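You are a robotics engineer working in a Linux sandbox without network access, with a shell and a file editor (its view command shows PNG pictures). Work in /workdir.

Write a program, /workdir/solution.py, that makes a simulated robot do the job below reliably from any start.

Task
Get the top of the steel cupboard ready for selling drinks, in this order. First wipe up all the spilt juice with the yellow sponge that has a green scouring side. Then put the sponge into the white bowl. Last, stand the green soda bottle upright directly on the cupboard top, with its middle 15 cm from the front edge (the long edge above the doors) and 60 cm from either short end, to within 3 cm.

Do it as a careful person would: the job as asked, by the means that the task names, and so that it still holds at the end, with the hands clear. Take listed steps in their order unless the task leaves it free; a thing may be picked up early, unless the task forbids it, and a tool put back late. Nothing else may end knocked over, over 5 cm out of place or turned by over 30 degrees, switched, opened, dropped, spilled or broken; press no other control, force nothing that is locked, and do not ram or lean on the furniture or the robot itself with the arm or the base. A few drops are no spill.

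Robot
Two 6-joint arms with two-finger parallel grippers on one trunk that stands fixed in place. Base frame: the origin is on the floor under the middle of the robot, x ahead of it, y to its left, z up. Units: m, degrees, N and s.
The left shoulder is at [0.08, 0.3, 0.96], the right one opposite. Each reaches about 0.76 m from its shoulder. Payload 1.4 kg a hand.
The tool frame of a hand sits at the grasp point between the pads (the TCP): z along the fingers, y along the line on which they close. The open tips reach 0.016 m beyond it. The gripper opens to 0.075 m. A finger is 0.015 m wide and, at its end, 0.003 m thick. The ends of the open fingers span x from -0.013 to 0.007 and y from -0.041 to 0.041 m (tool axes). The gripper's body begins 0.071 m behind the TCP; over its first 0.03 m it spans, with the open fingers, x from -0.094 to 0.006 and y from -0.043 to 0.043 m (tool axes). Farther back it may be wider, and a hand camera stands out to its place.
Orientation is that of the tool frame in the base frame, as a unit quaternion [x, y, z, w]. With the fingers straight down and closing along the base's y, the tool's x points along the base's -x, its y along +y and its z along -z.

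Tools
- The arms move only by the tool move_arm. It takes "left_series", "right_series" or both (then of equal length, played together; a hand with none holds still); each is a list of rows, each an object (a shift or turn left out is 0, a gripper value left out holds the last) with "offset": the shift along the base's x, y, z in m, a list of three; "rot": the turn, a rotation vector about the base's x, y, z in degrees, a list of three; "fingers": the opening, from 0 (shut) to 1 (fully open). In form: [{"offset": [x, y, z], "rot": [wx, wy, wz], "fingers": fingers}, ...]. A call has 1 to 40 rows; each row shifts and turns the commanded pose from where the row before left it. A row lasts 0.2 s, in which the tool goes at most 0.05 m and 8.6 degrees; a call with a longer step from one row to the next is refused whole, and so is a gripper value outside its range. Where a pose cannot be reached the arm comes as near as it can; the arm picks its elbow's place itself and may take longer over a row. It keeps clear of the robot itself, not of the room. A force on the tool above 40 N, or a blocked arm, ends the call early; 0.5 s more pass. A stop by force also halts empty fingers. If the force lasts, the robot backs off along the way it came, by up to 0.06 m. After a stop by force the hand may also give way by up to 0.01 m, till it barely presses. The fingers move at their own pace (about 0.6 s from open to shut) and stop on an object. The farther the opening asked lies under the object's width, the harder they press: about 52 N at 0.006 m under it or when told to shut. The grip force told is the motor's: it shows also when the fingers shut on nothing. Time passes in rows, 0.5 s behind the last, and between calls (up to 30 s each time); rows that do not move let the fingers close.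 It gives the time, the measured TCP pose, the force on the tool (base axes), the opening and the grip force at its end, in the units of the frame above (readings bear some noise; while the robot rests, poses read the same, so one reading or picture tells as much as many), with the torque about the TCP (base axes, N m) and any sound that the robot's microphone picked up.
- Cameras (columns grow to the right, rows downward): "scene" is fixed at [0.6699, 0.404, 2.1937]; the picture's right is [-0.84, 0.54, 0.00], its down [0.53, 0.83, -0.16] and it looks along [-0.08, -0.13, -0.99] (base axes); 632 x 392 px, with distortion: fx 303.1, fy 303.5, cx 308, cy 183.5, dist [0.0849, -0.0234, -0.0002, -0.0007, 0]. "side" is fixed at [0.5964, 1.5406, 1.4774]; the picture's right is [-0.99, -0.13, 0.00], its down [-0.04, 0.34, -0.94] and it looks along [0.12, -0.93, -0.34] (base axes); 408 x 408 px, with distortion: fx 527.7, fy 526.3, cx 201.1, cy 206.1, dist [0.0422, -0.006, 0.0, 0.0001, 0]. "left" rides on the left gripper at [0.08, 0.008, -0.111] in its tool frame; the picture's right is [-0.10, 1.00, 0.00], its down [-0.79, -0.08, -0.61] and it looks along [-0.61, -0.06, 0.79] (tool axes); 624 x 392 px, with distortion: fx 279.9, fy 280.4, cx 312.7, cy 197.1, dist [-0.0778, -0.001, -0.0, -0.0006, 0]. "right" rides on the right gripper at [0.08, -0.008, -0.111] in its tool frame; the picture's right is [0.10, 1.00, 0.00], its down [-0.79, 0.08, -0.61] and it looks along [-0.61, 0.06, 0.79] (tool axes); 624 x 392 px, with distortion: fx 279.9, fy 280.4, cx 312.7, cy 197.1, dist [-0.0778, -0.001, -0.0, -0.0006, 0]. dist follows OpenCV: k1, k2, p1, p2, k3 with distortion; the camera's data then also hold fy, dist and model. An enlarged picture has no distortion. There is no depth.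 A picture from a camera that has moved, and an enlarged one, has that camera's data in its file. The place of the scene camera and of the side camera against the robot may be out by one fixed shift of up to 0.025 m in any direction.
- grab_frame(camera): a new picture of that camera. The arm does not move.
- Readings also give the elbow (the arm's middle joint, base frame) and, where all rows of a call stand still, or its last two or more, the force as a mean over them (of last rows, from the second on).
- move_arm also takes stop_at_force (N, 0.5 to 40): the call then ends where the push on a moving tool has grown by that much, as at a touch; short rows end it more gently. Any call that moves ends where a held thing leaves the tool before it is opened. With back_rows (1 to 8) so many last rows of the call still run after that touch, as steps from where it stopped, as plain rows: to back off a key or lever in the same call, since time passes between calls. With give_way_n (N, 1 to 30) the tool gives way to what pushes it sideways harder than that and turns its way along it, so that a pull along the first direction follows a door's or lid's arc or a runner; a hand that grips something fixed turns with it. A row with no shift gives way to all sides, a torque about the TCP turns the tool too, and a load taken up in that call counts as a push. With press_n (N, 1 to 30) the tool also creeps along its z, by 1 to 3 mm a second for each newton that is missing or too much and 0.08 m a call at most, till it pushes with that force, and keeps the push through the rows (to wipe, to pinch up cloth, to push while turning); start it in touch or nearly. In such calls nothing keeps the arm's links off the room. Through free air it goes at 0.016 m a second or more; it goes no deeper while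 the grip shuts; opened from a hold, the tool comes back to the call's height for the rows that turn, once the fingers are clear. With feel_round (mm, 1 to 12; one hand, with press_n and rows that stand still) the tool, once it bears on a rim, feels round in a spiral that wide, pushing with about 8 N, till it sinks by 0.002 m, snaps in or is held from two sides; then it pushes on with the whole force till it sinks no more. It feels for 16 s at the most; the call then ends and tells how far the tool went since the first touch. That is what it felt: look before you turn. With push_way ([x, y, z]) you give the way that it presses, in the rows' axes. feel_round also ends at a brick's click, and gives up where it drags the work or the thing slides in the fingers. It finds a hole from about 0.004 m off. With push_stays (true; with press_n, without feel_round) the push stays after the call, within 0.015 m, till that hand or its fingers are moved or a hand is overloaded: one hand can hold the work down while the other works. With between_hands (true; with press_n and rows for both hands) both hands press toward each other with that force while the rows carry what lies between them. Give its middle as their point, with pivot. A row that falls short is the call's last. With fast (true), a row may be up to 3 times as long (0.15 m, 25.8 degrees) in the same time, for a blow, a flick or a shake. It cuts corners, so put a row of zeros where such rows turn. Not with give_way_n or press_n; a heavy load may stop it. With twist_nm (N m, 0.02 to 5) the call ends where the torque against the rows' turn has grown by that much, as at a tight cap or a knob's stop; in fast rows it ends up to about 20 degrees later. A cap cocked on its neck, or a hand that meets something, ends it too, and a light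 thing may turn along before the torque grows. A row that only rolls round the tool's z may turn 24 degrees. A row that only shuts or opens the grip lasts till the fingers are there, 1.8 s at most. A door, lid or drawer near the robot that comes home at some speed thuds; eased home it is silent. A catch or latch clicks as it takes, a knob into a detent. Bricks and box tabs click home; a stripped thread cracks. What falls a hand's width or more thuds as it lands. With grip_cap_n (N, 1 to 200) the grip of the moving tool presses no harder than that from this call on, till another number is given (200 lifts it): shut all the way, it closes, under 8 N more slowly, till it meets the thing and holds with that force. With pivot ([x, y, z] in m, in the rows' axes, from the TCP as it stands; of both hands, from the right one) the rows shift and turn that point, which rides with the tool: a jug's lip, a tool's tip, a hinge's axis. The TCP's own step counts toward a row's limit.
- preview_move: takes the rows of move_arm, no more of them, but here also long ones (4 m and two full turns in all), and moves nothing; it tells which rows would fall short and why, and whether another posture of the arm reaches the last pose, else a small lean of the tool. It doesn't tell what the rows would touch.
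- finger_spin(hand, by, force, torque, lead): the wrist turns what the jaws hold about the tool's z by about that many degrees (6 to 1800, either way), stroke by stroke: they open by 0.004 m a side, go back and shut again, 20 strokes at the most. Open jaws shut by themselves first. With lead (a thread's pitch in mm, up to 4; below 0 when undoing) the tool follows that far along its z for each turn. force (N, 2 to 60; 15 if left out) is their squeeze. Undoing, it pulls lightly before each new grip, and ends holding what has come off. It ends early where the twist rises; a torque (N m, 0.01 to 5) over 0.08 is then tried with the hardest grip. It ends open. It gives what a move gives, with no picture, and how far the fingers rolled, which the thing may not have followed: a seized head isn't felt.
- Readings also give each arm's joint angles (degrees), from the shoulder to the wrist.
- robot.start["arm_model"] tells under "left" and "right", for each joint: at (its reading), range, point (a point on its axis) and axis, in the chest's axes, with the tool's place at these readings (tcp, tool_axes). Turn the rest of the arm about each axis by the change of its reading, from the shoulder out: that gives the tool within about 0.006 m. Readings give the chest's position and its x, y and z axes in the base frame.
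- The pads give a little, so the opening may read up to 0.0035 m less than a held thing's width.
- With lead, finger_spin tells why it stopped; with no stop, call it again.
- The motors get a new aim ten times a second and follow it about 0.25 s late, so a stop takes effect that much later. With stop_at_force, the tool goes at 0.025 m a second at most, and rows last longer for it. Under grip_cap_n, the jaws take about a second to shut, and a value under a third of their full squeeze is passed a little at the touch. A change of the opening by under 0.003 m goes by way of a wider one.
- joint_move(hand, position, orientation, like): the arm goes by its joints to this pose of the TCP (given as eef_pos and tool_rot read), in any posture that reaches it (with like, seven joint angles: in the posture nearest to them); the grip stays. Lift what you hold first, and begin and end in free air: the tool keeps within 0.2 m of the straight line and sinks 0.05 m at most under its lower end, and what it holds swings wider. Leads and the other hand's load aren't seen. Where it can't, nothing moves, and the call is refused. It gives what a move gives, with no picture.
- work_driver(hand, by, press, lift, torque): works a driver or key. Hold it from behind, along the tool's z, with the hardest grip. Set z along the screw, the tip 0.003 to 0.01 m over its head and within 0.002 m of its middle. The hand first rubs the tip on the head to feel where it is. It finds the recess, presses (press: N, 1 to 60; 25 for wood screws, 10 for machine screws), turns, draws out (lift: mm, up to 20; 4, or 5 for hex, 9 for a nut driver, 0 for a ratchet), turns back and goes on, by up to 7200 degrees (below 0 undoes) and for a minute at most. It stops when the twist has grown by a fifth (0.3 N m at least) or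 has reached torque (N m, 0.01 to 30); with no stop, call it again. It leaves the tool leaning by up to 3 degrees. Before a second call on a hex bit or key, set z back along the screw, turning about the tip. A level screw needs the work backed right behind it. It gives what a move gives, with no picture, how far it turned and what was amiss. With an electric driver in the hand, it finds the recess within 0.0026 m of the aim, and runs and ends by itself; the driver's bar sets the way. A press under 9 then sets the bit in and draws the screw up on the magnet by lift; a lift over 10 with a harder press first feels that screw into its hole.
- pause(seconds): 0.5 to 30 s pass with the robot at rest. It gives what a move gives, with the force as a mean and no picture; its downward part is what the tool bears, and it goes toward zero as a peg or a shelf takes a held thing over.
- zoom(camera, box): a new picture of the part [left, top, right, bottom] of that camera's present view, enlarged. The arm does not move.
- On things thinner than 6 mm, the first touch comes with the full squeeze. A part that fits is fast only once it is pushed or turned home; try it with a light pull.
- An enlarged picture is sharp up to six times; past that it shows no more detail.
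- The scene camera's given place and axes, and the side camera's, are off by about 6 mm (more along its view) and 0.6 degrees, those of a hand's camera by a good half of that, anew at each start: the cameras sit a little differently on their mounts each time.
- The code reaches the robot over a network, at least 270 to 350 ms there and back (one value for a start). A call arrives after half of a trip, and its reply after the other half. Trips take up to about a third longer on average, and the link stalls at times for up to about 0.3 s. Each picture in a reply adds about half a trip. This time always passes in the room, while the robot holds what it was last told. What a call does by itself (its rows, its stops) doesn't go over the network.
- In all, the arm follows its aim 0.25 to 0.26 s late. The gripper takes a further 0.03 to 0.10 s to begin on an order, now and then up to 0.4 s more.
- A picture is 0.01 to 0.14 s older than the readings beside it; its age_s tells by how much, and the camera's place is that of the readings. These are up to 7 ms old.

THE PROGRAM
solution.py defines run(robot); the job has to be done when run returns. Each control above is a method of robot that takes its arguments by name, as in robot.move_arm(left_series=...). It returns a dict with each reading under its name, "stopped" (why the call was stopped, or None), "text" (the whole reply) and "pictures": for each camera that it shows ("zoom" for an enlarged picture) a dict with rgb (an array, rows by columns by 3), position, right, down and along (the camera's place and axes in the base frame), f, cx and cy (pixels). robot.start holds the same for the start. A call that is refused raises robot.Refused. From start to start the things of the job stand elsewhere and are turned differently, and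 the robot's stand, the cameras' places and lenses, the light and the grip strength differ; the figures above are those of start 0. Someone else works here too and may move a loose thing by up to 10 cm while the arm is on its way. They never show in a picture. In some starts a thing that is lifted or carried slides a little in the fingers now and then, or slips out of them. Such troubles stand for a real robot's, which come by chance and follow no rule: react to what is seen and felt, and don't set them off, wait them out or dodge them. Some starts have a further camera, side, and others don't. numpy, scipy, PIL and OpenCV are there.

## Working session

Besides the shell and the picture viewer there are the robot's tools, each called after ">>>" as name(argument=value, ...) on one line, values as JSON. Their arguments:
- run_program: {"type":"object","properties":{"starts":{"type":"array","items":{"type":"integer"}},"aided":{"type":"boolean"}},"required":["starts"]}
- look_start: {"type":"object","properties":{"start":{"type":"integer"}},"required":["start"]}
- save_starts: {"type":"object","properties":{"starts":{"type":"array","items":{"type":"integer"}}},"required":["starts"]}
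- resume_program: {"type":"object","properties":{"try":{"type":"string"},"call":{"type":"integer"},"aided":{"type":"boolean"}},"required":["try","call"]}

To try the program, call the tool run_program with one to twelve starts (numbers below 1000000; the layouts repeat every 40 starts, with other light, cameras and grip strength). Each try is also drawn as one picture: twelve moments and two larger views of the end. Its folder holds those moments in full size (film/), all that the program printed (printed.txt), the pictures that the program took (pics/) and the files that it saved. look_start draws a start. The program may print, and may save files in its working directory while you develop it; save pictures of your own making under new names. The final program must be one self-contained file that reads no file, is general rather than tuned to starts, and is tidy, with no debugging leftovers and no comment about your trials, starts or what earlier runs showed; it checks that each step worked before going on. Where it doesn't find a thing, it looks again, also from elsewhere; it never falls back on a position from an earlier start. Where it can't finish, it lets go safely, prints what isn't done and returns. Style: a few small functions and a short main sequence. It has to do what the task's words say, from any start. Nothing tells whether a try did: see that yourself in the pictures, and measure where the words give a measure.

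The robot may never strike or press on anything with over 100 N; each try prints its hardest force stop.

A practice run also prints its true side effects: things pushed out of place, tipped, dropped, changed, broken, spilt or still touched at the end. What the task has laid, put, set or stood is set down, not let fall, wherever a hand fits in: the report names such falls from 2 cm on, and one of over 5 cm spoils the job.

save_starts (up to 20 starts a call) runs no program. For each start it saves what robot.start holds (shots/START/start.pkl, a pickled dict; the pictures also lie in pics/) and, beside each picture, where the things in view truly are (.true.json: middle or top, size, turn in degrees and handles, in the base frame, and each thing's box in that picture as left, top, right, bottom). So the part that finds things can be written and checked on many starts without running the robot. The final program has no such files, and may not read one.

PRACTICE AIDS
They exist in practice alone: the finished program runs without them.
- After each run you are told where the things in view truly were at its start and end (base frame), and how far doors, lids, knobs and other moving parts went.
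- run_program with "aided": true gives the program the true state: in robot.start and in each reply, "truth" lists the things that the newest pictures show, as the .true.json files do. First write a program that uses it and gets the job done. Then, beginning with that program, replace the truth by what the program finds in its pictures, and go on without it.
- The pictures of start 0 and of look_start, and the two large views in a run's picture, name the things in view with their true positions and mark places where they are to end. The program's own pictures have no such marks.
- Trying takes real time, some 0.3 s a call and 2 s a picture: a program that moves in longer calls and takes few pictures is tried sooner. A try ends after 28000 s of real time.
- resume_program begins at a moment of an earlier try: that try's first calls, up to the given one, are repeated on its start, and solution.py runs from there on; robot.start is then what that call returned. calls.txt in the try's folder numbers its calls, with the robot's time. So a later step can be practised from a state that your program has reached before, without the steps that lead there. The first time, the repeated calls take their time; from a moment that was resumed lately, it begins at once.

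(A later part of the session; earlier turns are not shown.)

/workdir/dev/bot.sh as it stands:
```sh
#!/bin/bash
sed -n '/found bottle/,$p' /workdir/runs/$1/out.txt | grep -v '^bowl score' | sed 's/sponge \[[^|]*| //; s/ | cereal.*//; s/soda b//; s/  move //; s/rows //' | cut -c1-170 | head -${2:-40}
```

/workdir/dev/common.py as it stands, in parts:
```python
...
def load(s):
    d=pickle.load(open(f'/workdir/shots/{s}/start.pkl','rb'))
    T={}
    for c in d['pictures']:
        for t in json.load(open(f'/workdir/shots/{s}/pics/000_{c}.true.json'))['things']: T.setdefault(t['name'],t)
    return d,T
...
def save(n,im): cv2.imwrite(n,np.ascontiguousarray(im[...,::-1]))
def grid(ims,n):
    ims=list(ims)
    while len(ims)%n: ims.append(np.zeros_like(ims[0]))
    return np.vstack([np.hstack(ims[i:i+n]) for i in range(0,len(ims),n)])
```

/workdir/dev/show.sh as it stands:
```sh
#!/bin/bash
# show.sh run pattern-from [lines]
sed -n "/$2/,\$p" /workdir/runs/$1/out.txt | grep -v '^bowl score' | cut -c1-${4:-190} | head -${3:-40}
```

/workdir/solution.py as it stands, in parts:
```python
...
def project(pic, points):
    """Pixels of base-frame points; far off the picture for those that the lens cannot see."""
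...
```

>>> run_program(starts=[1,8,21,22,23,24,25,27,29,30], aided=true)

```text
start 1: the program ran to its end; ended at 306 s after 149 calls; force stops 0; side effects: sponge was let fall 3 cm into its place; picture: runs/033_start1/film.png
truly, at the start (base frame, m): sponge middle [0.55, 0.343, 0.916]; cereal bowl middle [0.828, 0.263, 0.934], turned 2.0 degrees; soda bottle middle [0.62, -0.1, 1.02], turned 0.0 degrees; steel cupboard top top [0.792, 0.15, 0.9], turned -90.0 degrees; plastic plate middle [0.62, -0.1, 0.906], turned 0.0 degrees; lid middle [0.62, -0.1, 1.132], turned 0.0 degrees; urn tap lever middle [0.753, -0.23, 1.073], turned to 0.0 degrees (shut 0.0, open 60.0); dish cloth middle [0.701, 0.569, 0.901]; urn heat dial middle [0.8, -0.17, 0.951], turned to 180.0 degrees (shut 180.0, open 0.0); right steel cupboard sliding door middle [0.564, -0.116, 0.528], slid to 0.0 (shut 0.0, open 0.44)
truly, at the end (base frame, m): sponge middle [0.826, 0.262, 0.941]; cereal bowl middle [0.828, 0.263, 0.934], turned 2.0 degrees; soda bottle middle [0.647, 0.145, 1.016], turned 30.0 degrees; steel cupboard top top [0.792, 0.15, 0.9], turned -90.0 degrees; lid middle [0.647, 0.145, 1.128], turned 30.0 degrees; plastic plate middle [0.62, -0.099, 0.906], turned 0.0 degrees; urn tap lever middle [0.753, -0.23, 1.073], turned to 0.0 degrees (shut 0.0, open 60.0)
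truly, parts that move: urn tap lever turns from 0 (shut) to 60 (open) degrees: 0 at the start, 0 to 0 on the way, 0 at the end; urn heat dial turns from 180 (shut) to 0 (open) degrees: 180 at the start, 180 to 180 on the way, 180 at the end; right steel cupboard sliding door slides from 0 (shut) to 440 (open) mm: 0 at the start, 0 to 0 on the way, 0 at the end; lunch box clip turns from 0 (shut) to 95 (open) degrees: 0 at the start, 0 to 0 on the way, 0 at the end; left steel cupboard sliding door slides from 0 (shut) to 440 (open) mm: 0 at the start, 0 to 0 on the way, 0 at the end; lunch box lid turns from 0 (shut) to 105 (open) degrees: -0 at the start, -0 to -0 on the way, -0 at the end
Trying again: the left arm stopped: stopped in row 8 (left hand): the arm was blocked; the commanded pose is now the measured one
Trying again: the left arm stopped: stopped in row 16 (left hand): the arm was blocked; the commanded pose is now the measured one
The job is done.

start 8: the program ran to its end; ended at 219 s after 103 calls; force stops 0; side effects: none; picture: runs/033_start8/film.png
truly, at the start (base frame, m): sponge middle [0.603, 0.264, 0.916]; cereal bowl middle [0.809, 0.237, 0.934], turned 52.0 degrees; soda bottle middle [0.62, -0.15, 1.02], turned 0.0 degrees; steel cupboard top top [0.792, 0.1, 0.9], turned -90.0 degrees; plastic plate middle [0.62, -0.15, 0.906], turned 0.0 degrees; lid middle [0.62, -0.15, 1.132], turned 0.0 degrees; dish cloth middle [0.701, 0.519, 0.901]; left steel cupboard sliding door middle [0.542, 0.366, 0.528], slid to 0.0 (shut 0.0, open 0.44); urn tap lever middle [0.753, -0.28, 1.073], turned to 0.0 degrees (shut 0.0, open 60.0); right steel cupboard sliding door middle [0.564, -0.166, 0.528], slid to 0.0 (shut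 0.0, open 0.44); urn heat dial middle [0.8, -0.22, 0.951], turned to 180.0 degrees (shut 180.0, open 0.0)
truly, at the end (base frame, m): sponge middle [0.806, 0.237, 0.94]; cereal bowl middle [0.806, 0.237, 0.934], turned 47.0 degrees; soda bottle middle [0.65, 0.099, 1.016], turned 26.0 degrees; steel cupboard top top [0.792, 0.1, 0.9], turned -90.0 degrees; plastic plate middle [0.62, -0.15, 0.906], turned 0.0 degrees; lid middle [0.65, 0.099, 1.128], turned 26.0 degrees; dish cloth middle [0.701, 0.519, 0.901]; urn tap lever middle [0.753, -0.28, 1.073], turned to 0.0 degrees (shut 0.0, open 60.0)
truly, parts that move: left steel cupboard sliding door slides from 0 (shut) to 440 (open) mm: 0 at the start, 0 to 0 on the way, 0 at the end; urn tap lever turns from 0 (shut) to 60 (open) degrees: 0 at the start, 0 to 0 on the way, 0 at the end; right steel cupboard sliding door slides from 0 (shut) to 440 (open) mm: 0 at the start, 0 to 0 on the way, 0 at the end; urn heat dial turns from 180 (shut) to 0 (open) degrees: 180 at the start, 180 to 180 on the way, 180 at the end; lunch box clip turns from 0 (shut) to 95 (open) degrees: 0 at the start, 0 to 0 on the way, 0 at the end; lunch box lid turns from 0 (shut) to 105 (open) degrees: -0 at the start, -0 to -0 on the way, -0 at the end; spray bottle trigger turns from 0 (shut) to 20 (open) degrees: -0 at the start, -0 to -0 on the way, -0 at the end
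The job is done.

start 21: the program ran to its end; ended at 217 s after 109 calls; force stops 0; side effects: none; picture: runs/033_start21/film.png
truly, at the start (base frame, m): sponge middle [0.492, 0.29, 0.916]; cereal bowl middle [0.753, 0.189, 0.934], turned 82.0 degrees; soda bottle middle [0.57, -0.15, 1.02], turned 0.0 degrees; steel cupboard top top [0.742, 0.1, 0.9], turned -90.0 degrees; plastic plate middle [0.57, -0.15, 0.906], turned 0.0 degrees; lid middle [0.57, -0.15, 1.132], turned 0.0 degrees; urn tap lever middle [0.703, -0.28, 1.073], turned to 0.0 degrees (shut 0.0, open 60.0); urn heat dial middle [0.75, -0.22, 0.951], turned to 180.0 degrees (shut 180.0, open 0.0); right steel cupboard sliding door middle [0.514, -0.166, 0.528], slid to 0.0 (shut 0.0, open 0.44); dish cloth middle [0.651, 0.519, 0.901]; left steel cupboard sliding door middle [0.492, 0.366, 0.528], slid to 0.0 (shut 0.0, open 0.44)
truly, at the end (base frame, m): sponge middle [0.752, 0.189, 0.94]; cereal bowl middle [0.753, 0.189, 0.934], turned 82.0 degrees; soda bottle middle [0.595, 0.096, 1.016], turned 21.0 degrees; steel cupboard top top [0.742, 0.1, 0.9], turned -90.0 degrees; plastic plate middle [0.57, -0.15, 0.906], turned 0.0 degrees; urn tap lever middle [0.703, -0.28, 1.073], turned to 0.0 degrees (shut 0.0, open 60.0); lid middle [0.595, 0.096, 1.128], turned 21.0 degrees; dish cloth middle [0.651, 0.519, 0.901]; urn heat dial middle [0.75, -0.22, 0.951], turned to 180.0 degrees (shut 180.0, open 0.0)
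truly, parts that move: urn tap lever turns from 0 (shut) to 60 (open) degrees: 0 at the start, 0 to 0 on the way, 0 at the end; urn heat dial turns from 180 (shut) to 0 (open) degrees: 180 at the start, 180 to 180 on the way, 180 at the end; right steel cupboard sliding door slides from 0 (shut) to 440 (open) mm: 0 at the start, 0 to 0 on the way, 0 at the end; left steel cupboard sliding door slides from 0 (shut) to 440 (open) mm: 0 at the start, 0 to 0 on the way, 0 at the end; lunch box clip turns from 0 (shut) to 95 (open) degrees: 0 at the start, 0 to 0 on the way, 0 at the end; lunch box lid turns from 0 (shut) to 105 (open) degrees: -0 at the start, -0 to -0 on the way, -0 at the end
Trying again: the left arm stopped: stopped in row 1 (left hand): the held thing left the tool; the commanded pose is now the measured one
The job is done.

start 22: the program ran to its end; ended at 483 s after 239 calls; force stops 0; side effects: sponge was dropped, not set down; sponge was let fall 6 cm into its place; picture: runs/033_start22/film.png
truly, at the start (base frame, m): sponge middle [0.548, 0.261, 0.916]; cereal bowl middle [0.766, -0.015, 0.934], turned -107.0 degrees; soda bottle middle [0.57, -0.2, 1.02], turned 0.0 degrees; steel cupboard top top [0.742, 0.05, 0.9], turned -90.0 degrees; plastic plate middle [0.57, -0.2, 0.906], turned 0.0 degrees; dish cloth middle [0.651, 0.469, 0.901]; lid middle [0.57, -0.2, 1.132], turned 0.0 degrees; urn tap lever middle [0.703, -0.33, 1.073], turned to 0.0 degrees (shut 0.0, open 60.0); urn heat dial middle [0.75, -0.27, 0.951], turned to 180.0 degrees (shut 180.0, open 0.0); left steel cupboard sliding door middle [0.492, 0.316, 0.528], slid to 0.0 (shut 0.0, open 0.44); right steel cupboard sliding door middle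 [0.514, -0.216, 0.528], slid to 0.0 (shut 0.0, open 0.44)
truly, at the end (base frame, m): sponge middle [0.764, -0.013, 0.941]; cereal bowl middle [0.766, -0.015, 0.934], turned -107.0 degrees; soda bottle middle [0.595, 0.049, 1.016], turned 15.0 degrees; steel cupboard top top [0.742, 0.05, 0.9], turned -90.0 degrees; plastic plate middle [0.596, -0.191, 0.906], turned -9.0 degrees; dish cloth middle [0.651, 0.469, 0.901]; urn tap lever middle [0.703, -0.33, 1.073], turned to 0.0 degrees (shut 0.0, open 60.0); lid middle [0.595, 0.049, 1.128], turned 15.0 degrees; urn heat dial middle [0.75, -0.27, 0.951], turned to 180.0 degrees (shut 180.0, open 0.0)
truly, parts that move: urn tap lever turns from 0 (shut) to 60 (open) degrees: 0 at the start, 0 to 0 on the way, 0 at the end; urn heat dial turns from 180 (shut) to 0 (open) degrees: 180 at the start, 180 to 180 on the way, 180 at the end; left steel cupboard sliding door slides from 0 (shut) to 440 (open) mm: 0 at the start, 0 to 0 on the way, 0 at the end; right steel cupboard sliding door slides from 0 (shut) to 440 (open) mm: 0 at the start, 0 to 0 on the way, 0 at the end; lunch box clip turns from 0 (shut) to 95 (open) degrees: 0 at the start, 0 to 0 on the way, 0 at the end; lunch box lid turns from 0 (shut) to 105 (open) degrees: -0 at the start, -0 to -0 on the way, -0 at the end
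Trying again: the right arm stopped: stopped in row 16 (right hand): the arm was blocked; the commanded pose is now the measured one
Trying again: the right arm stopped: stopped in row 8 (right hand): the arm was blocked; the commanded pose is now the measured one
Trying again: the right arm stopped: stopped in row 16 (right hand): the arm was blocked; the commanded pose is now the measured one
Trying again: the right arm stopped: stopped in row 16 (right hand): the arm was blocked; the commanded pose is now the measured one
Trying again: the right arm stopped: stopped in row 16 (right hand): the arm was blocked; the commanded pose is now the measured one
Trying again: the right arm stopped: stopped in row 16 (right hand): the arm was blocked; the commanded pose is now the measured one
Trying again: the right arm stopped: stopped in row 16 (right hand): the arm was blocked; the commanded pose is now the measured one
Trying again: the right arm stopped: stopped in row 16 (right hand): the arm was blocked; the commanded pose is now the measured one
Trying again: the right arm stopped: stopped in row 8 (right hand): the arm was blocked; the commanded pose is now the measured one
Not done: standing the bottle at its place (it did not work in several attempts).

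start 23: the program ran to its end; ended at 203 s after 97 calls; force stops 0; side effects: none; picture: runs/033_start23/film.png
truly, at the start (base frame, m): sponge middle [0.551, 0.113, 0.916]; cereal bowl middle [0.758, -0.045, 0.934], turned 79.0 degrees; soda bottle middle [0.57, -0.25, 1.02], turned 0.0 degrees; steel cupboard top top [0.742, 0.0, 0.9], turned -90.0 degrees; plastic plate middle [0.57, -0.25, 0.906], turned 0.0 degrees; dish cloth middle [0.651, 0.419, 0.901]; lid middle [0.57, -0.25, 1.132], turned 0.0 degrees; urn heat dial middle [0.75, -0.32, 0.951], turned to 180.0 degrees (shut 180.0, open 0.0); urn tap lever middle [0.703, -0.38, 1.073], turned to 0.0 degrees (shut 0.0, open 60.0); left steel cupboard sliding door middle [0.492, 0.266, 0.528], slid to 0.0 (shut 0.0, open 0.44); right steel cupboard sliding door middle [0.514, -0.266, 0.528], slid to 0.0 (shut 0.0, open 0.44)
truly, at the end (base frame, m): sponge middle [0.748, -0.057, 0.945]; cereal bowl middle [0.758, -0.045, 0.934], turned 79.0 degrees; soda bottle middle [0.6, -0.004, 1.016], turned 21.0 degrees; steel cupboard top top [0.742, 0.0, 0.9], turned -90.0 degrees; plastic plate middle [0.57, -0.25, 0.906], turned 0.0 degrees; dish cloth middle [0.651, 0.419, 0.901]; urn tap lever middle [0.703, -0.38, 1.073], turned to 0.0 degrees (shut 0.0, open 60.0); urn heat dial middle [0.75, -0.32, 0.951], turned to 180.0 degrees (shut 180.0, open 0.0)
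truly, parts that move: urn heat dial turns from 180 (shut) to 0 (open) degrees: 180 at the start, 180 to 180 on the way, 180 at the end; urn tap lever turns from 0 (shut) to 60 (open) degrees: 0 at the start, 0 to 0 on the way, 0 at the end; left steel cupboard sliding door slides from 0 (shut) to 440 (open) mm: 0 at the start, 0 to 0 on the way, 0 at the end; right steel cupboard sliding door slides from 0 (shut) to 440 (open) mm: 0 at the start, 0 to 0 on the way, 0 at the end; lunch box clip turns from 0 (shut) to 95 (open) degrees: 0 at the start, 0 to 0 on the way, 0 at the end; lunch box lid turns from 0 (shut) to 105 (open) degrees: -0 at the start, -0 to -0 on the way, -0 at the end
The job is done.

start 24: the program ran to its end; ended at 172 s after 84 calls; force stops 0; side effects: sponge was let fall 5 cm into its place; picture: runs/033_start24/film.png
truly, at the start (base frame, m): sponge middle [0.572, 0.205, 0.916]; cereal bowl middle [0.815, 0.15, 0.934], turned -24.0 degrees; soda bottle middle [0.62, -0.2, 1.02], turned 0.0 degrees; steel cupboard top top [0.792, 0.05, 0.9], turned -90.0 degrees; plastic plate middle [0.62, -0.2, 0.906], turned 0.0 degrees; dish cloth middle [0.701, 0.469, 0.901]; lid middle [0.62, -0.2, 1.132], turned 0.0 degrees; left steel cupboard sliding door middle [0.542, 0.316, 0.528], slid to 0.0 (shut 0.0, open 0.44); right steel cupboard sliding door middle [0.564, -0.216, 0.528], slid to 0.0 (shut 0.0, open 0.44); urn tap lever middle [0.753, -0.33, 1.073], turned to 0.0 degrees (shut 0.0, open 60.0); urn heat dial middle [0.8, -0.27, 0.951], turned to 180.0 degrees (shut 180.0, open 0.0)
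truly, at the end (base frame, m): sponge middle [0.811, 0.153, 0.941]; cereal bowl middle [0.815, 0.15, 0.934], turned -24.0 degrees; soda bottle middle [0.652, 0.048, 1.016], turned 20.0 degrees; steel cupboard top top [0.792, 0.05, 0.9], turned -90.0 degrees; plastic plate middle [0.62, -0.2, 0.906], turned 0.0 degrees; dish cloth middle [0.701, 0.469, 0.901]; urn tap lever middle [0.753, -0.33, 1.073], turned to 0.0 degrees (shut 0.0, open 60.0)
truly, parts that move: left steel cupboard sliding door slides from 0 (shut) to 440 (open) mm: 0 at the start, 0 to 0 on the way, 0 at the end; right steel cupboard sliding door slides from 0 (shut) to 440 (open) mm: 0 at the start, 0 to 0 on the way, 0 at the end; urn tap lever turns from 0 (shut) to 60 (open) degrees: 0 at the start, 0 to 0 on the way, 0 at the end; urn heat dial turns from 180 (shut) to 0 (open) degrees: 180 at the start, 180 to 180 on the way, 180 at the end; lunch box clip turns from 0 (shut) to 95 (open) degrees: 0 at the start, 0 to 0 on the way, 0 at the end; lunch box lid turns from 0 (shut) to 105 (open) degrees: -0 at the start, -0 to -0 on the way, -0 at the end
The job is done.

start 25: the program ran to its end; ended at 238 s after 114 calls; force stops 0; side effects: sponge was let fall 3 cm into its place; picture: runs/033_start25/film.png
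truly, at the start (base frame, m): sponge middle [0.538, 0.303, 0.916]; cereal bowl middle [0.813, 0.247, 0.934], turned -114.0 degrees; soda bottle middle [0.62, -0.1, 1.02], turned 0.0 degrees; steel cupboard top top [0.792, 0.15, 0.9], turned -90.0 degrees; plastic plate middle [0.62, -0.1, 0.906], turned 0.0 degrees; lid middle [0.62, -0.1, 1.132], turned 0.0 degrees; left steel cupboard sliding door middle [0.542, 0.416, 0.528], slid to 0.0 (shut 0.0, open 0.44); dish cloth middle [0.701, 0.569, 0.901]; urn tap lever middle [0.753, -0.23, 1.073], turned to 0.0 degrees (shut 0.0, open 60.0); urn heat dial middle [0.8, -0.17, 0.951], turned to 180.0 degrees (shut 180.0, open 0.0); right steel cupboard sliding door middle [0.564, -0.116, 0.528], slid to 0.0 (shut 0.0, open 0.44)
truly, at the end (base frame, m): sponge middle [0.81, 0.248, 0.94]; cereal bowl middle [0.808, 0.247, 0.934], turned -106.0 degrees; soda bottle middle [0.646, 0.155, 1.016], turned 25.0 degrees; steel cupboard top top [0.792, 0.15, 0.9], turned -90.0 degrees; lid middle [0.646, 0.155, 1.128], turned 25.0 degrees; plastic plate middle [0.62, -0.1, 0.906], turned 0.0 degrees; urn tap lever middle [0.753, -0.23, 1.073], turned to 0.0 degrees (shut 0.0, open 60.0)
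truly, parts that move: left steel cupboard sliding door slides from 0 (shut) to 440 (open) mm: 0 at the start, 0 to 0 on the way, 0 at the end; urn tap lever turns from 0 (shut) to 60 (open) degrees: 0 at the start, 0 to 0 on the way, 0 at the end; urn heat dial turns from 180 (shut) to 0 (open) degrees: 180 at the start, 180 to 180 on the way, 180 at the end; right steel cupboard sliding door slides from 0 (shut) to 440 (open) mm: 0 at the start, 0 to 0 on the way, 0 at the end; lunch box clip turns from 0 (shut) to 95 (open) degrees: 0 at the start, 0 to 0 on the way, 0 at the end; lunch box lid turns from 0 (shut) to 105 (open) degrees: -0 at the start, -0 to -0 on the way, -0 at the end
The job is done.

start 27: the program ran to its end; ended at 223 s after 108 calls; force stops 0; side effects: none; picture: runs/033_start27/film.png
truly, at the start (base frame, m): sponge middle [0.615, 0.336, 0.916]; cereal bowl middle [0.754, 0.156, 0.934], turned 95.0 degrees; soda bottle middle [0.57, -0.1, 1.02], turned 0.0 degrees; steel cupboard top top [0.742, 0.15, 0.9], turned -90.0 degrees; plastic plate middle [0.57, -0.1, 0.906], turned 0.0 degrees; lid middle [0.57, -0.1, 1.132], turned 0.0 degrees; urn tap lever middle [0.703, -0.23, 1.073], turned to 0.0 degrees (shut 0.0, open 60.0); dish cloth middle [0.651, 0.569, 0.901]; urn heat dial middle [0.75, -0.17, 0.951], turned to 180.0 degrees (shut 180.0, open 0.0); right steel cupboard sliding door middle [0.514, -0.116, 0.528], slid to 0.0 (shut 0.0, open 0.44); left steel cupboard sliding door middle [0.492, 0.416, 0.528], slid to 0.0 (shut 0.0, open 0.44)
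truly, at the end (base frame, m): sponge middle [0.751, 0.155, 0.94]; cereal bowl middle [0.751, 0.156, 0.934], turned 100.0 degrees; soda bottle middle [0.603, 0.141, 1.016], turned 28.0 degrees; steel cupboard top top [0.742, 0.15, 0.9], turned -90.0 degrees; lid middle [0.603, 0.141, 1.128], turned 28.0 degrees; plastic plate middle [0.57, -0.1, 0.906], turned 0.0 degrees; urn tap lever middle [0.703, -0.23, 1.073], turned to 0.0 degrees (shut 0.0, open 60.0); dish cloth middle [0.651, 0.569, 0.901]
truly, parts that move: urn tap lever turns from 0 (shut) to 60 (open) degrees: 0 at the start, 0 to 0 on the way, 0 at the end; urn heat dial turns from 180 (shut) to 0 (open) degrees: 180 at the start, 180 to 180 on the way, 180 at the end; right steel cupboard sliding door slides from 0 (shut) to 440 (open) mm: 0 at the start, 0 to 0 on the way, 0 at the end; left steel cupboard sliding door slides from 0 (shut) to 440 (open) mm: 0 at the start, 0 to 0 on the way, 0 at the end; lunch box clip turns from 0 (shut) to 95 (open) degrees: 0 at the start, 0 to 0 on the way, 0 at the end; lunch box lid turns from 0 (shut) to 105 (open) degrees: -0 at the start, -0 to -0 on the way, -0 at the end
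The job is done.

start 29: the program ran to its end; ended at 240 s after 115 calls; force stops 0; side effects: sponge was let fall 4 cm into its place; picture: runs/033_start29/film.png
truly, at the start (base frame, m): sponge middle [0.625, 0.263, 0.916]; cereal bowl middle [0.813, 0.206, 0.934], turned -116.0 degrees; soda bottle middle [0.62, -0.1, 1.02], turned 0.0 degrees; steel cupboard top top [0.792, 0.15, 0.9], turned -90.0 degrees; plastic plate middle [0.62, -0.1, 0.906], turned 0.0 degrees; lid middle [0.62, -0.1, 1.132], turned 0.0 degrees; left steel cupboard sliding door middle [0.542, 0.416, 0.528], slid to 0.0 (shut 0.0, open 0.44); dish cloth middle [0.701, 0.569, 0.901]; urn tap lever middle [0.753, -0.23, 1.073], turned to 0.0 degrees (shut 0.0, open 60.0); urn heat dial middle [0.8, -0.17, 0.951], turned to 180.0 degrees (shut 180.0, open 0.0); right steel cupboard sliding door middle [0.564, -0.116, 0.528], slid to 0.0 (shut 0.0, open 0.44)
truly, at the end (base frame, m): sponge middle [0.811, 0.207, 0.941]; cereal bowl middle [0.813, 0.206, 0.934], turned -116.0 degrees; soda bottle middle [0.647, 0.144, 1.016], turned 26.0 degrees; steel cupboard top top [0.792, 0.15, 0.9], turned -90.0 degrees; lid middle [0.647, 0.144, 1.128], turned 26.0 degrees; plastic plate middle [0.62, -0.1, 0.906], turned 0.0 degrees; urn tap lever middle [0.753, -0.23, 1.073], turned to 0.0 degrees (shut 0.0, open 60.0)
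truly, parts that move: left steel cupboard sliding door slides from 0 (shut) to 440 (open) mm: 0 at the start, 0 to 0 on the way, 0 at the end; urn tap lever turns from 0 (shut) to 60 (open) degrees: 0 at the start, 0 to 0 on the way, 0 at the end; urn heat dial turns from 180 (shut) to 0 (open) degrees: 180 at the start, 180 to 180 on the way, 180 at the end; right steel cupboard sliding door slides from 0 (shut) to 440 (open) mm: 0 at the start, 0 to 0 on the way, 0 at the end; lunch box clip turns from 0 (shut) to 95 (open) degrees: 0 at the start, 0 to 0 on the way, 0 at the end; lunch box lid turns from 0 (shut) to 105 (open) degrees: -0 at the start, -0 to -0 on the way, -0 at the end
The job is done.

start 30: the program ran to its end; ended at 218 s after 100 calls; force stops 0; side effects: sponge was let fall 2 cm into its place; picture: runs/033_start30/film.png
truly, at the start (base frame, m): sponge middle [0.546, 0.155, 0.916]; cereal bowl middle [0.8, 0.205, 0.934], turned 82.0 degrees; soda bottle middle [0.62, -0.2, 1.02], turned 0.0 degrees; steel cupboard top top [0.792, 0.05, 0.9], turned -90.0 degrees; plastic plate middle [0.62, -0.2, 0.906], turned 0.0 degrees; dish cloth middle [0.701, 0.469, 0.901]; lid middle [0.62, -0.2, 1.132], turned 0.0 degrees; left steel cupboard sliding door middle [0.542, 0.316, 0.528], slid to 0.0 (shut 0.0, open 0.44); right steel cupboard sliding door middle [0.564, -0.216, 0.528], slid to 0.0 (shut 0.0, open 0.44); urn tap lever middle [0.753, -0.33, 1.073], turned to 0.0 degrees (shut 0.0, open 60.0); urn heat dial middle [0.8, -0.27, 0.951], turned to 180.0 degrees (shut 180.0, open 0.0)
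truly, at the end (base frame, m): sponge middle [0.798, 0.208, 0.951]; cereal bowl middle [0.798, 0.208, 0.934], turned 82.0 degrees; soda bottle middle [0.653, 0.043, 1.016], turned 18.0 degrees; steel cupboard top top [0.792, 0.05, 0.9], turned -90.0 degrees; plastic plate middle [0.62, -0.2, 0.906], turned 0.0 degrees; dish cloth middle [0.701, 0.469, 0.901]; urn tap lever middle [0.753, -0.33, 1.073], turned to 0.0 degrees (shut 0.0, open 60.0)
truly, parts that move: left steel cupboard sliding door slides from 0 (shut) to 440 (open) mm: 0 at the start, 0 to 0 on the way, 0 at the end; right steel cupboard sliding door slides from 0 (shut) to 440 (open) mm: 0 at the start, 0 to 0 on the way, 0 at the end; urn tap lever turns from 0 (shut) to 60 (open) degrees: 0 at the start, 0 to 0 on the way, 0 at the end; urn heat dial turns from 180 (shut) to 0 (open) degrees: 180 at the start, 180 to 180 on the way, 180 at the end; lunch box clip turns from 0 (shut) to 95 (open) degrees: 0 at the start, 0 to 0 on the way, 0 at the end; lunch box lid turns from 0 (shut) to 105 (open) degrees: -0 at the start, -0 to -0 on the way, -0 at the end; spray bottle trigger turns from 0 (shut) to 20 (open) degrees: -0 at the start, -0 to -0 on the way, -0 at the end
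The job is done.
```

```bash
cd /workdir/runs; for d in 033_*; do echo "$d $(grep -E '^(pinched|dip)' $d/out.txt | tr '\n' ' ')"; echo -n "   "; grep -E 'MARK (in bowl|released)' $d/out.txt | sed 's/.*sponge \(\[[^]]*\]\).*cereal \(.*\)/\1 \2/' | tr '\n' ' '; grep -B1 'MARK in bowl' $d/out.txt | head -1 | sed 's/.*err//'; done; cd ../dev; ./bot.sh 033_start22 46
```

```text
033_start1 pinched 0.0436 pinched 0.0517 dip 4 
   [0.825, 0.26, 0.976] [0.828, 0.263, 0.934] [0.826, 0.262, 0.941] [0.828, 0.263, 0.934]  [ 1.5 -0.6 19.2] dq [-0.1 -0.1 -2.4  0.5 -0.2  0. ] w 0.049
033_start21 pinched 0.048 pinched 0.0475 pinched 0.0421 dip 12 
   [0.754, 0.187, 0.948] [0.753, 0.189, 0.934] [0.752, 0.189, 0.94] [0.753, 0.189, 0.934]  [ 0.3 -0.7  1.9] dq [-0.2 -0.2  0.3 -0.5 -0.4  0.3] w 0.039
033_start22 pinched 0.0393 pinched 0.0481 pinched 0.0501 dip 0 
   [0.76, -0.011, 0.995] [0.766, -0.015, 0.934] [0.764, -0.013, 0.941] [0.766, -0.015, 0.934]  [ 1.2 -0.4 31.9] dq [ 0.  -2.1 -0.1 -1.   0.   0.1] w 0.0501
033_start23 pinched 0.0261 pinched 0.0269 pinched 0.0268 pinched 0.0266 pinched 0.0264 pinched 0.0261 dip 0 
   [0.755, -0.022, 1.02] [0.758, -0.045, 0.934] [0.748, -0.057, 0.945] [0.758, -0.045, 0.934]  [ 2.  -0.  44.9] dq [ 0.  -3.  -0.2 -1.2 -0.   0.2] w 0.0261
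033_start24 pinched 0.0482 pinched 0.0525 dip 2 
   [0.81, 0.147, 0.991] [0.815, 0.15, 0.934] [0.811, 0.153, 0.941] [0.815, 0.15, 0.934]  [-1.7 -2.4 32.1] dq [-0.2 -5.1  8.1 -8.7  0.2  0. ] w 0.0525
033_start25 pinched 0.0456 pinched 0.0327 pinched 0.0375 pinched 0.0441 dip 10 
   [0.817, 0.248, 0.966] [0.813, 0.247, 0.934] [0.81, 0.248, 0.941] [0.808, 0.247, 0.934]  [ 3.7  0.3 11.6] dq [ 0.1  1.  -3.3  0.8  0.4 -0.1] w 0.0441
033_start27 pinched 0.0388 pinched 0.0474 pinched 0.0527 dip 12 
   [0.756, 0.153, 0.965] [0.754, 0.156, 0.934] [0.751, 0.155, 0.94] [0.751, 0.156, 0.934]  [ 0.9 -1.1  8.6] dq [-0.  -0.3 -0.7  0.3  0.1 -0.3] w 0.0526
033_start29 pinched 0.0481 pinched 0.0501 dip 4 
   [0.811, 0.205, 0.977] [0.813, 0.206, 0.934] [0.811, 0.207, 0.941] [0.813, 0.206, 0.934]  [ 0.8 -1.3 20. ] dq [-0.1 -1.2 -0.6 -0.1 -0.1  0. ] w 0.0473
033_start30 pinched 0.0263 pinched 0.0265 pinched 0.0256 pinched 0.0243 pinched 0.0269 pinched 0.0255 dip 12 
   [0.814, 0.205, 0.976] [0.8, 0.205, 0.935] tilt 1 [0.796, 0.206, 0.952] [0.796, 0.205, 0.936] tilt 3  [ 2.3  3.6 17.3] dq [ 0.1 -1.7  1.5 -2.1 -1.1 -0.2] w 0.0255
033_start8 pinched 0.0426 pinched 0.0418 dip 12 
   [0.813, 0.239, 0.949] [0.809, 0.237, 0.934] [0.806, 0.236, 0.94] [0.806, 0.237, 0.934]  [2.  2.2 1.9] dq [ 0.2  0.2 -0.3 -0.7  0.  -0.1] w 0.0416
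found bottle [ 0.5809 -0.204 ]
bottle off [ -24. -256.]
right 18 load 0.0 at [ 0.4598 -0.226   1.0208] err [-1.1  0.1 -4.2] dq [0.2 0.2 0.2 0.4 0.5 0.1] w 0.075
fit [ 26.8  -8.2 -19.7  -4.1   5.4  -0.6] n 28 med 0.33
  aligned [37.4  2.2  2.9] [ 1.4  6.1 -2.8]
right 4 load 0.0 at [ 0.4997 -0.2171  1.0163] err [-0.4  1.7 -3.8] dq [ 0.3  0.4  0.3 -0.3  0.2  0.2] w 0.075
right 2 load 0.0 at [ 0.4995 -0.2197  1.0218] err [-0.6 -0.9  1.7] dq [-0.1 -0.4 -0.3  0.9  0.1  0. ] w 0.075
fit [-3.5  0.8  0.3  0.2  0.8  0.1] n 26 med 0.49
  aligned [35.5  2.3  6.3] [ 1.2  6.9 -2.5]
right 10 load 0.0 at [ 0.5409 -0.2126  0.9906] err [ 1.  -1.1  4.4] dq [-0.1 -0.3 -0.3 -0.1  0.1  0. ] w 0.075
right 2 load 0.0 at [ 0.5384 -0.2102  0.9843] err [-1.2  1.5 -2.1] dq [ 0.1  0.1  0.3 -0.1 -0.3 -0.2] w 0.075
right 9 load 0.0 at [ 0.5881 -0.2036  0.9846] err [-0.5 -1.  -1.8] dq [-0.2  0.   0.2  0.1 -0.3 -0.1] w 0.075
MARK before grip t 125.6 call 62  [0.57, -0.2, 1.02] foot 0.904
MARK gripped t 127.5 call 63  [0.57, -0.199, 1.021] tilt 1 foot 0.904
!! {'stopped': 'stopped in row 16 (right hand): the arm was blocked; the commanded pose is now the measured one', 't': 132.4, "right joints allow a turn about the tool's 
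Trying again: the right arm stopped: stopped in row 16 (right hand): the arm was blocked; the commanded pose is now the measured one
right 6 load 0.0 at [ 0.5868 -0.2041  0.9847] err [ 4.7  0.1 22.4] dq [-0.1 -1.  -0.  -3.5 -0.  -0. ] w 0.0546
right 10 load 0.0 at [ 0.5081 -0.2148  1.0513] err [ 4.5  3.7 23.9] dq [ 0.4 -0.4 -0.7 -3.6  0.1  0.2] w 0.0747
right 21 load 0.0 at [ 0.3361 -0.3479  1.0575] err [ 6.1  2.1 27.5] dq [-0.3 -2.6 -2.5 -0.5 -1.6  0.4] w 0.0747
found bottle [ 0.5789 -0.206 ]
bottle off [ -26. -258.]
right 18 load 0.0 at [ 0.4583 -0.2287  1.0212] err [-0.5 -1.  -3.8] dq [-0.1  0.2  0.1  0.3  0.1 -0.1] w 0.0747
fit [ 26.2  -8.9 -19.6  -4.    5.5  -0.8] n 28 med 0.34
  aligned [36.8  2.1  3.2] [ 1.5  6.1 -2.6]
right 4 load 0.0 at [ 0.4964 -0.2207  1.0143] err [-1.6  0.1 -5.9] dq [ 0.1  0.2  0.5  0.1 -0.  -0.2] w 0.0747
right 2 load 0.0 at [ 0.5004 -0.2202  1.0228] err [1.9 0.3 2.9] dq [ 0.   0.2 -0.3 -0.6  0.1  0.1] w 0.0747
right 2 load 0.0 at [ 0.4972 -0.2209  1.0205] err [-1.  -0.3  0.5] dq [-0.2 -0.3  0.   0.4 -0.3  0.1] w 0.0747
fit [-3.7 -0.6  0.5  0.   1.1 -0.3] n 26 med 0.44
  aligned [34.8  2.4  7.7] [ 1.8  7.2 -2.4]
right 10 load 0.0 at [ 0.5383 -0.2137  0.988 ] err [ 0.8 -0.1  0.5] dq [-0.1 -0.  -0.5  0.9 -0.2 -0.1] w 0.0747
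right 9 load 0.0 at [ 0.5868 -0.2054  0.9871] err [ 0.  -0.9 -0.4] dq [-0.1  0.   0.   0.1 -0.1  0. ] w 0.0747
MARK before grip t 160.1 call 79  [0.568, -0.201, 1.02] foot 0.904
MARK gripped t 162.0 call 80  [0.568, -0.199, 1.021] tilt 1 foot 0.904
right 16 load 5.1 at [ 0.5873 -0.2041  1.014 ] err [0.1 0.4 4.7] dq [-0.1 -0.3 -0.1 -0.3 -0.5 -0. ] w 0.055
MARK borne t 166.4 call 82  [0.567, -0.198, 1.045] tilt 1 foot 0.927
slid 0 likeness 0.98
!! {'stopped': 'stopped in row 8 (right hand): the arm was blocked; the commanded pose is now the measured one', 't': 169.8, "right joints allow a turn about the tool's z
Trying again: the right arm stopped: stopped in row 8 (right hand): the arm was blocked; the commanded pose is now the measured one
right 6 load 0.0 at [ 0.5891 -0.1746  0.9878] err [ 4.4  1.8 23.1] dq [ 0.1 -1.1 -0.4 -2.6  0.   0.1] w 0.055
right 10 load 0.0 at [ 0.512  -0.1936  1.0561] err [ 4.7  1.2 26.3] dq [-0.1 -0.7 -1.  -3.3 -0.2 -0.1] w 0.0748
right 20 load 0.0 at [ 0.3357 -0.348   1.0581] err [ 5.7  2.  28.1] dq [-0.2 -2.5 -2.7 -0.3 -1.3  0.4] w 0.0748
found bottle [ 0.5809 -0.176 ]
bottle off [ -24. -228.]
right 19 load 0.0 at [ 0.4627 -0.2054  1.0209] err [ 0.5 -1.1 -4.1] dq [-0.2  0.5  0.   0.1 -0.2 -0.1] w 0.0748
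fit [ 26.4  -8.3 -19.7  -4.3   5.3  -0.8] n 28 med 0.38
  aligned [36.3  3.3  3.1] [ 1.5  6.1 -2.7]
```

```bash
cd /workdir/dev; cat trail3.py; cat aim.py | head -40; ./show.sh 033_start23 'found sponge' 12 150; ./show.sh 033_start30 'found sponge' 12 150
```

```text
import pickle,numpy as np,sys,glob
from scipy.spatial.transform import Rotation as Ro
def walk(L,A,show):
    o=[]
    for k,e in enumerate(L):
        if e[0]=='joint_move': A[e[2]['hand']]=[np.array(e[2]['position']),Ro.from_quat(e[2]['orientation'])]
        if e[0]!='move_arm': continue
        h='left' if 'left_series' in e[2] else 'right'; r=e[1]; rows=e[2][h+'_series']
        n=int(r['stopped'].split('row ')[1].split()[0]) if r['stopped'] and 'row ' in r['stopped'] else len(rows)
        for x in rows[:n]: A[h][0]=A[h][0]+x['offset'];A[h][1]=Ro.from_rotvec(x['rot'],degrees=True)*A[h][1]
        p,R=np.array(r[h+'_eef_pos']),Ro.from_quat(r[h+'_tool_rot'])
        dp=1000*np.linalg.norm(A[h][0]-p); da=np.degrees((A[h][1]*R.inv()).magnitude())
        if dp>show or r['stopped']: o.append(f"{k}{h[0]}:{dp:.0f}/{da:.1f}"+('*STOP%d/%d'%(n,len(rows)) if r['stopped'] else ''))
        if r['stopped']: A[h]=[p,R]
    return o
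ld=lambda d:pickle.load(open('/workdir/runs/'+d+'/log.pkl','rb'))
for spec in sys.argv[1:]:
    d,*src=spec.split(':'); L0=ld(src[0] if src else d)
    A={h:[np.array(L0[0][1][h+'_eef_pos']),Ro.from_quat(L0[0][1][h+'_tool_rot'])] for h in('left','right')}
    if src: walk(L0[:int(src[1])+1],A,1e9)
    print(d,' '.join(walk(ld(d),A,35)))
import pickle,numpy as np,sys
from scipy.spatial.transform import Rotation
L=pickle.load(open('/workdir/runs/'+sys.argv[1]+'/log.pkl','rb'));h=sys.argv[3]
p=np.array(L[0][1][h+'_eef_pos']);R=Rotation.from_quat(L[0][1][h+'_tool_rot'])
for e in L[1:int(sys.argv[2])+1]:
    if e[0]=='move_arm':
        for x in e[2].get(h+'_series',[]): p=p+x['offset'];R=Rotation.from_rotvec(x['rot'],degrees=True)*R
print('AIM=',(p.tolist(),R.as_matrix().tolist()))
found sponge Sponge(place=array([0.5542, 0.1342]), heading=29.744882583618164)
  move left rows 22 load 0.0 at [0.513  0.1078 0.9957] err [ 2.2 -1.6  0.7] dq [ 0.1 -0.   0.  -0.8  0.4  0.4] w 0.0751
fit [-11.7  13.8  10.7   3.5  -2.8  -1.2] n 24 med 0.27
  aligned [-22.2   5.8  -1.4] [-0.1 -4.2  2.1]
  move left rows 5 load 0.0 at [0.5213 0.1144 0.9659] err [ 0.1 -0.9  0.8] dq [-0.2 -0.3  0.6 -0.8 -0.2  0.1] w 0.0751
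fit [ 0.3 -2.6  0.4 -0.2  0.1 -0.5] n 24 med 0.24
  aligned [-22.4   5.3  -0.4] [ 0.4 -4.   2.3]
  move left rows 8 load 0.0 at [0.5336 0.1246 0.9234] err [-1.5  1.4 -1.6] dq [ 0.  -0.3  0.7 -0.4  0.   0.3] w 0.0751
MARK before grip t 23.6 call 13 sponge [0.551, 0.134, 0.933] yaw 35 | soda b [0.57, -0.25, 1.02] foot 0.904 | cereal [0.758, -0.045, 0.934]
pinched 0.0261
  move left rows 2 load 0.0 at [0.535  0.1215 0.9245] err [-0.1 -1.8 -0.5] dq [-0.2  0.1 -0.1 -0.1  0.1  0.1] w 0.075
MARK before grip t 31.0 call 16 sponge [0.559, 0.122, 0.933] yaw 36 | soda b [0.57, -0.25, 1.02] foot 0.904 | cereal [0.758, -0.045, 0.934]
found sponge Sponge(place=array([0.5426, 0.1622]), heading=38.65980911254883)
  move left rows 24 load 0.0 at [0.502  0.1312 0.9943] err [-1.6  0.2 -0.7] dq [-0.1  0.  -0.   0.4  0.  -0. ] w 0.075
fit [-11.   15.9  -4.6   2.8   1.3  -1.5] n 24 med 0.25
  aligned [-9.5 10.2 -6.8] [-0.7 -0.7  3.3]
  move left rows 4 load 0.0 at [0.5144 0.1383 0.966 ] err [ 1.5 -0.2  1. ] dq [ 0.   0.2 -0.5  0.1 -0.1 -0.1] w 0.075
fit [ 0.1 -3.1 -0.7  0.3  0.1 -0.8] n 24 med 0.27
  aligned [-10.5   7.8  -7.9] [-0.3 -0.9  4. ]
  move left rows 8 load 0.0 at [0.523  0.1507 0.9269] err [-2.5  2.2  1.8] dq [-0.1 -0.6  0.7 -0.  -0.5  0.6] w 0.075
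MARK before grip t 25.0 call 13 sponge [0.547, 0.159, 0.923] yaw 36 | soda b [0.62, -0.2, 1.02] foot 0.904 | cereal [0.8, 0.205, 0.934]
pinched 0.0263
  move left rows 2 load 0.0 at [0.5269 0.1455 0.9257] err [ 1.4 -3.   0.7] dq [-0.2  0.  -0.  -0.7  0.1  0.2] w 0.0748
MARK before grip t 32.9 call 16 sponge [0.551, 0.169, 0.933] yaw 63 | soda b [0.62, -0.2, 1.02] foot 0.904 | cereal [0.8, 0.205, 0.934]
```

```bash
cd /workdir/dev; python3 trail3.py 033_start22 033_start1 033_start8 033_start24 033_start30 033_start25| cut -c1-900; cat > tips.py <<'E'
import pickle,numpy as np,sys,glob,cv2
sys.path.insert(0,'..')
from solution import *
ims=[]
for d in sys.argv[1:]:
    L=pickle.load(open('../runs/'+d+'/log.pkl','rb'))
    k=next(k for k,e in enumerate(L) if e[0]=='move_arm' and e[2].get('grip_cap_n'))
    e=next(e for e in L[k::-1] if e[0]=='pic' and e[4]=='left'); p=e[1]['pictures']['left']; r=e[3]
    P,R=np.array(r['left_eef_pos']),Rotation.from_quat(r['left_tool_rot']).as_matrix()
    im=cv2.resize(np.clip(p['rgb']*1.6,0,255).astype(np.uint8),None,fx=2,fy=2,interpolation=cv2.INTER_CUBIC)
    for y in (-0.0375,0.0375):
        for x in (0.007,-0.013):
            u,v=2*(project(p,P+R@[x,y,0.016])+0.5); cv2.circle(im,(int(u),int(v)),3,(255,0,0),1)
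    ims.append(im[60:420,420:820])
from common import grid,save
save('v.png',grid(ims,3))
E
python3 tips.py 029_start19 033_start23 033_start30 033_start8 033_start24 033_start29
```

```text
033_start22 46l:42/3.8 47l:42/4.0 48l:43/4.2 49l:43/4.2 65r:71/14.0*STOP16/16 82r:46/8.8 84r:72/13.9*STOP8/8 103r:70/13.6*STOP16/16 119r:72/13.6*STOP16/16 136r:72/13.9*STOP16/16 153r:73/13.8*STOP16/16 170r:72/13.8*STOP16/16 186r:70/13.3*STOP16/16 202r:46/8.6 204r:46/8.6 206r:52/9.4 208r:57/9.8 210r:58/10.1 212r:61/10.4 214r:90/16.1*STOP8/8 216r:35/5.9 229l:47/8.2 231l:47/8.0 233l:46/8.1
033_start1 72r:45/8.2 74r:42/7.6 76r:45/8.3 78r:46/8.3 80r:46/8.3 82r:47/8.1 84r:53/8.9 86r:60/9.7 88r:60/9.9 104l:41/7.7 106l:44/8.7 108l:90/16.0*STOP8/8 123l:47/8.6*STOP16/16 125l:36/5.2 138l:44/8.3 140l:59/10.0 142l:60/10.3
033_start8 60r:45/8.4 62r:47/8.5 64r:46/8.3 66r:47/8.6 68r:48/8.7 70r:51/8.9 72r:56/9.7 74r:60/9.9 90l:49/8.9 92l:61/10.4 94l:60/10.3 96l:62/10.6
033_start24 25l:38/5.1 26l:38/5.6 44l:47/6.9 45l:49/6.7 46l:50/6.9 47l:50/6.9 61r:47/8.5 63r:59/10.2 65r:60/10.2 67r:59/10.0 69r:61/10.3 71r:63/10.3 73r:61/10.1 75r:60/9.9 77r:61/9.8
033_start30 30l:37/5.4 60l:40/5.5 61l:40/5.5 62l:42/6.2 63l:44/6.2 77r:46/8.4 79r:57/9.7 81r:60/10.5 83r:62/10.3 85r:63/10.7 87r:62/10.1 89r:63/10.2 91r:63/10.4 93r:64/10.2
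033_start25 71r:47/8.5 73r:49/8.8 75r:49/8.8 77r:54/9.2 79r:62/10.4 81r:60/10.0 83r:63/10.4 85r:60/10.0 101l:47/8.9 103l:59/10.3 105l:60/10.3 107l:61/10.2
```

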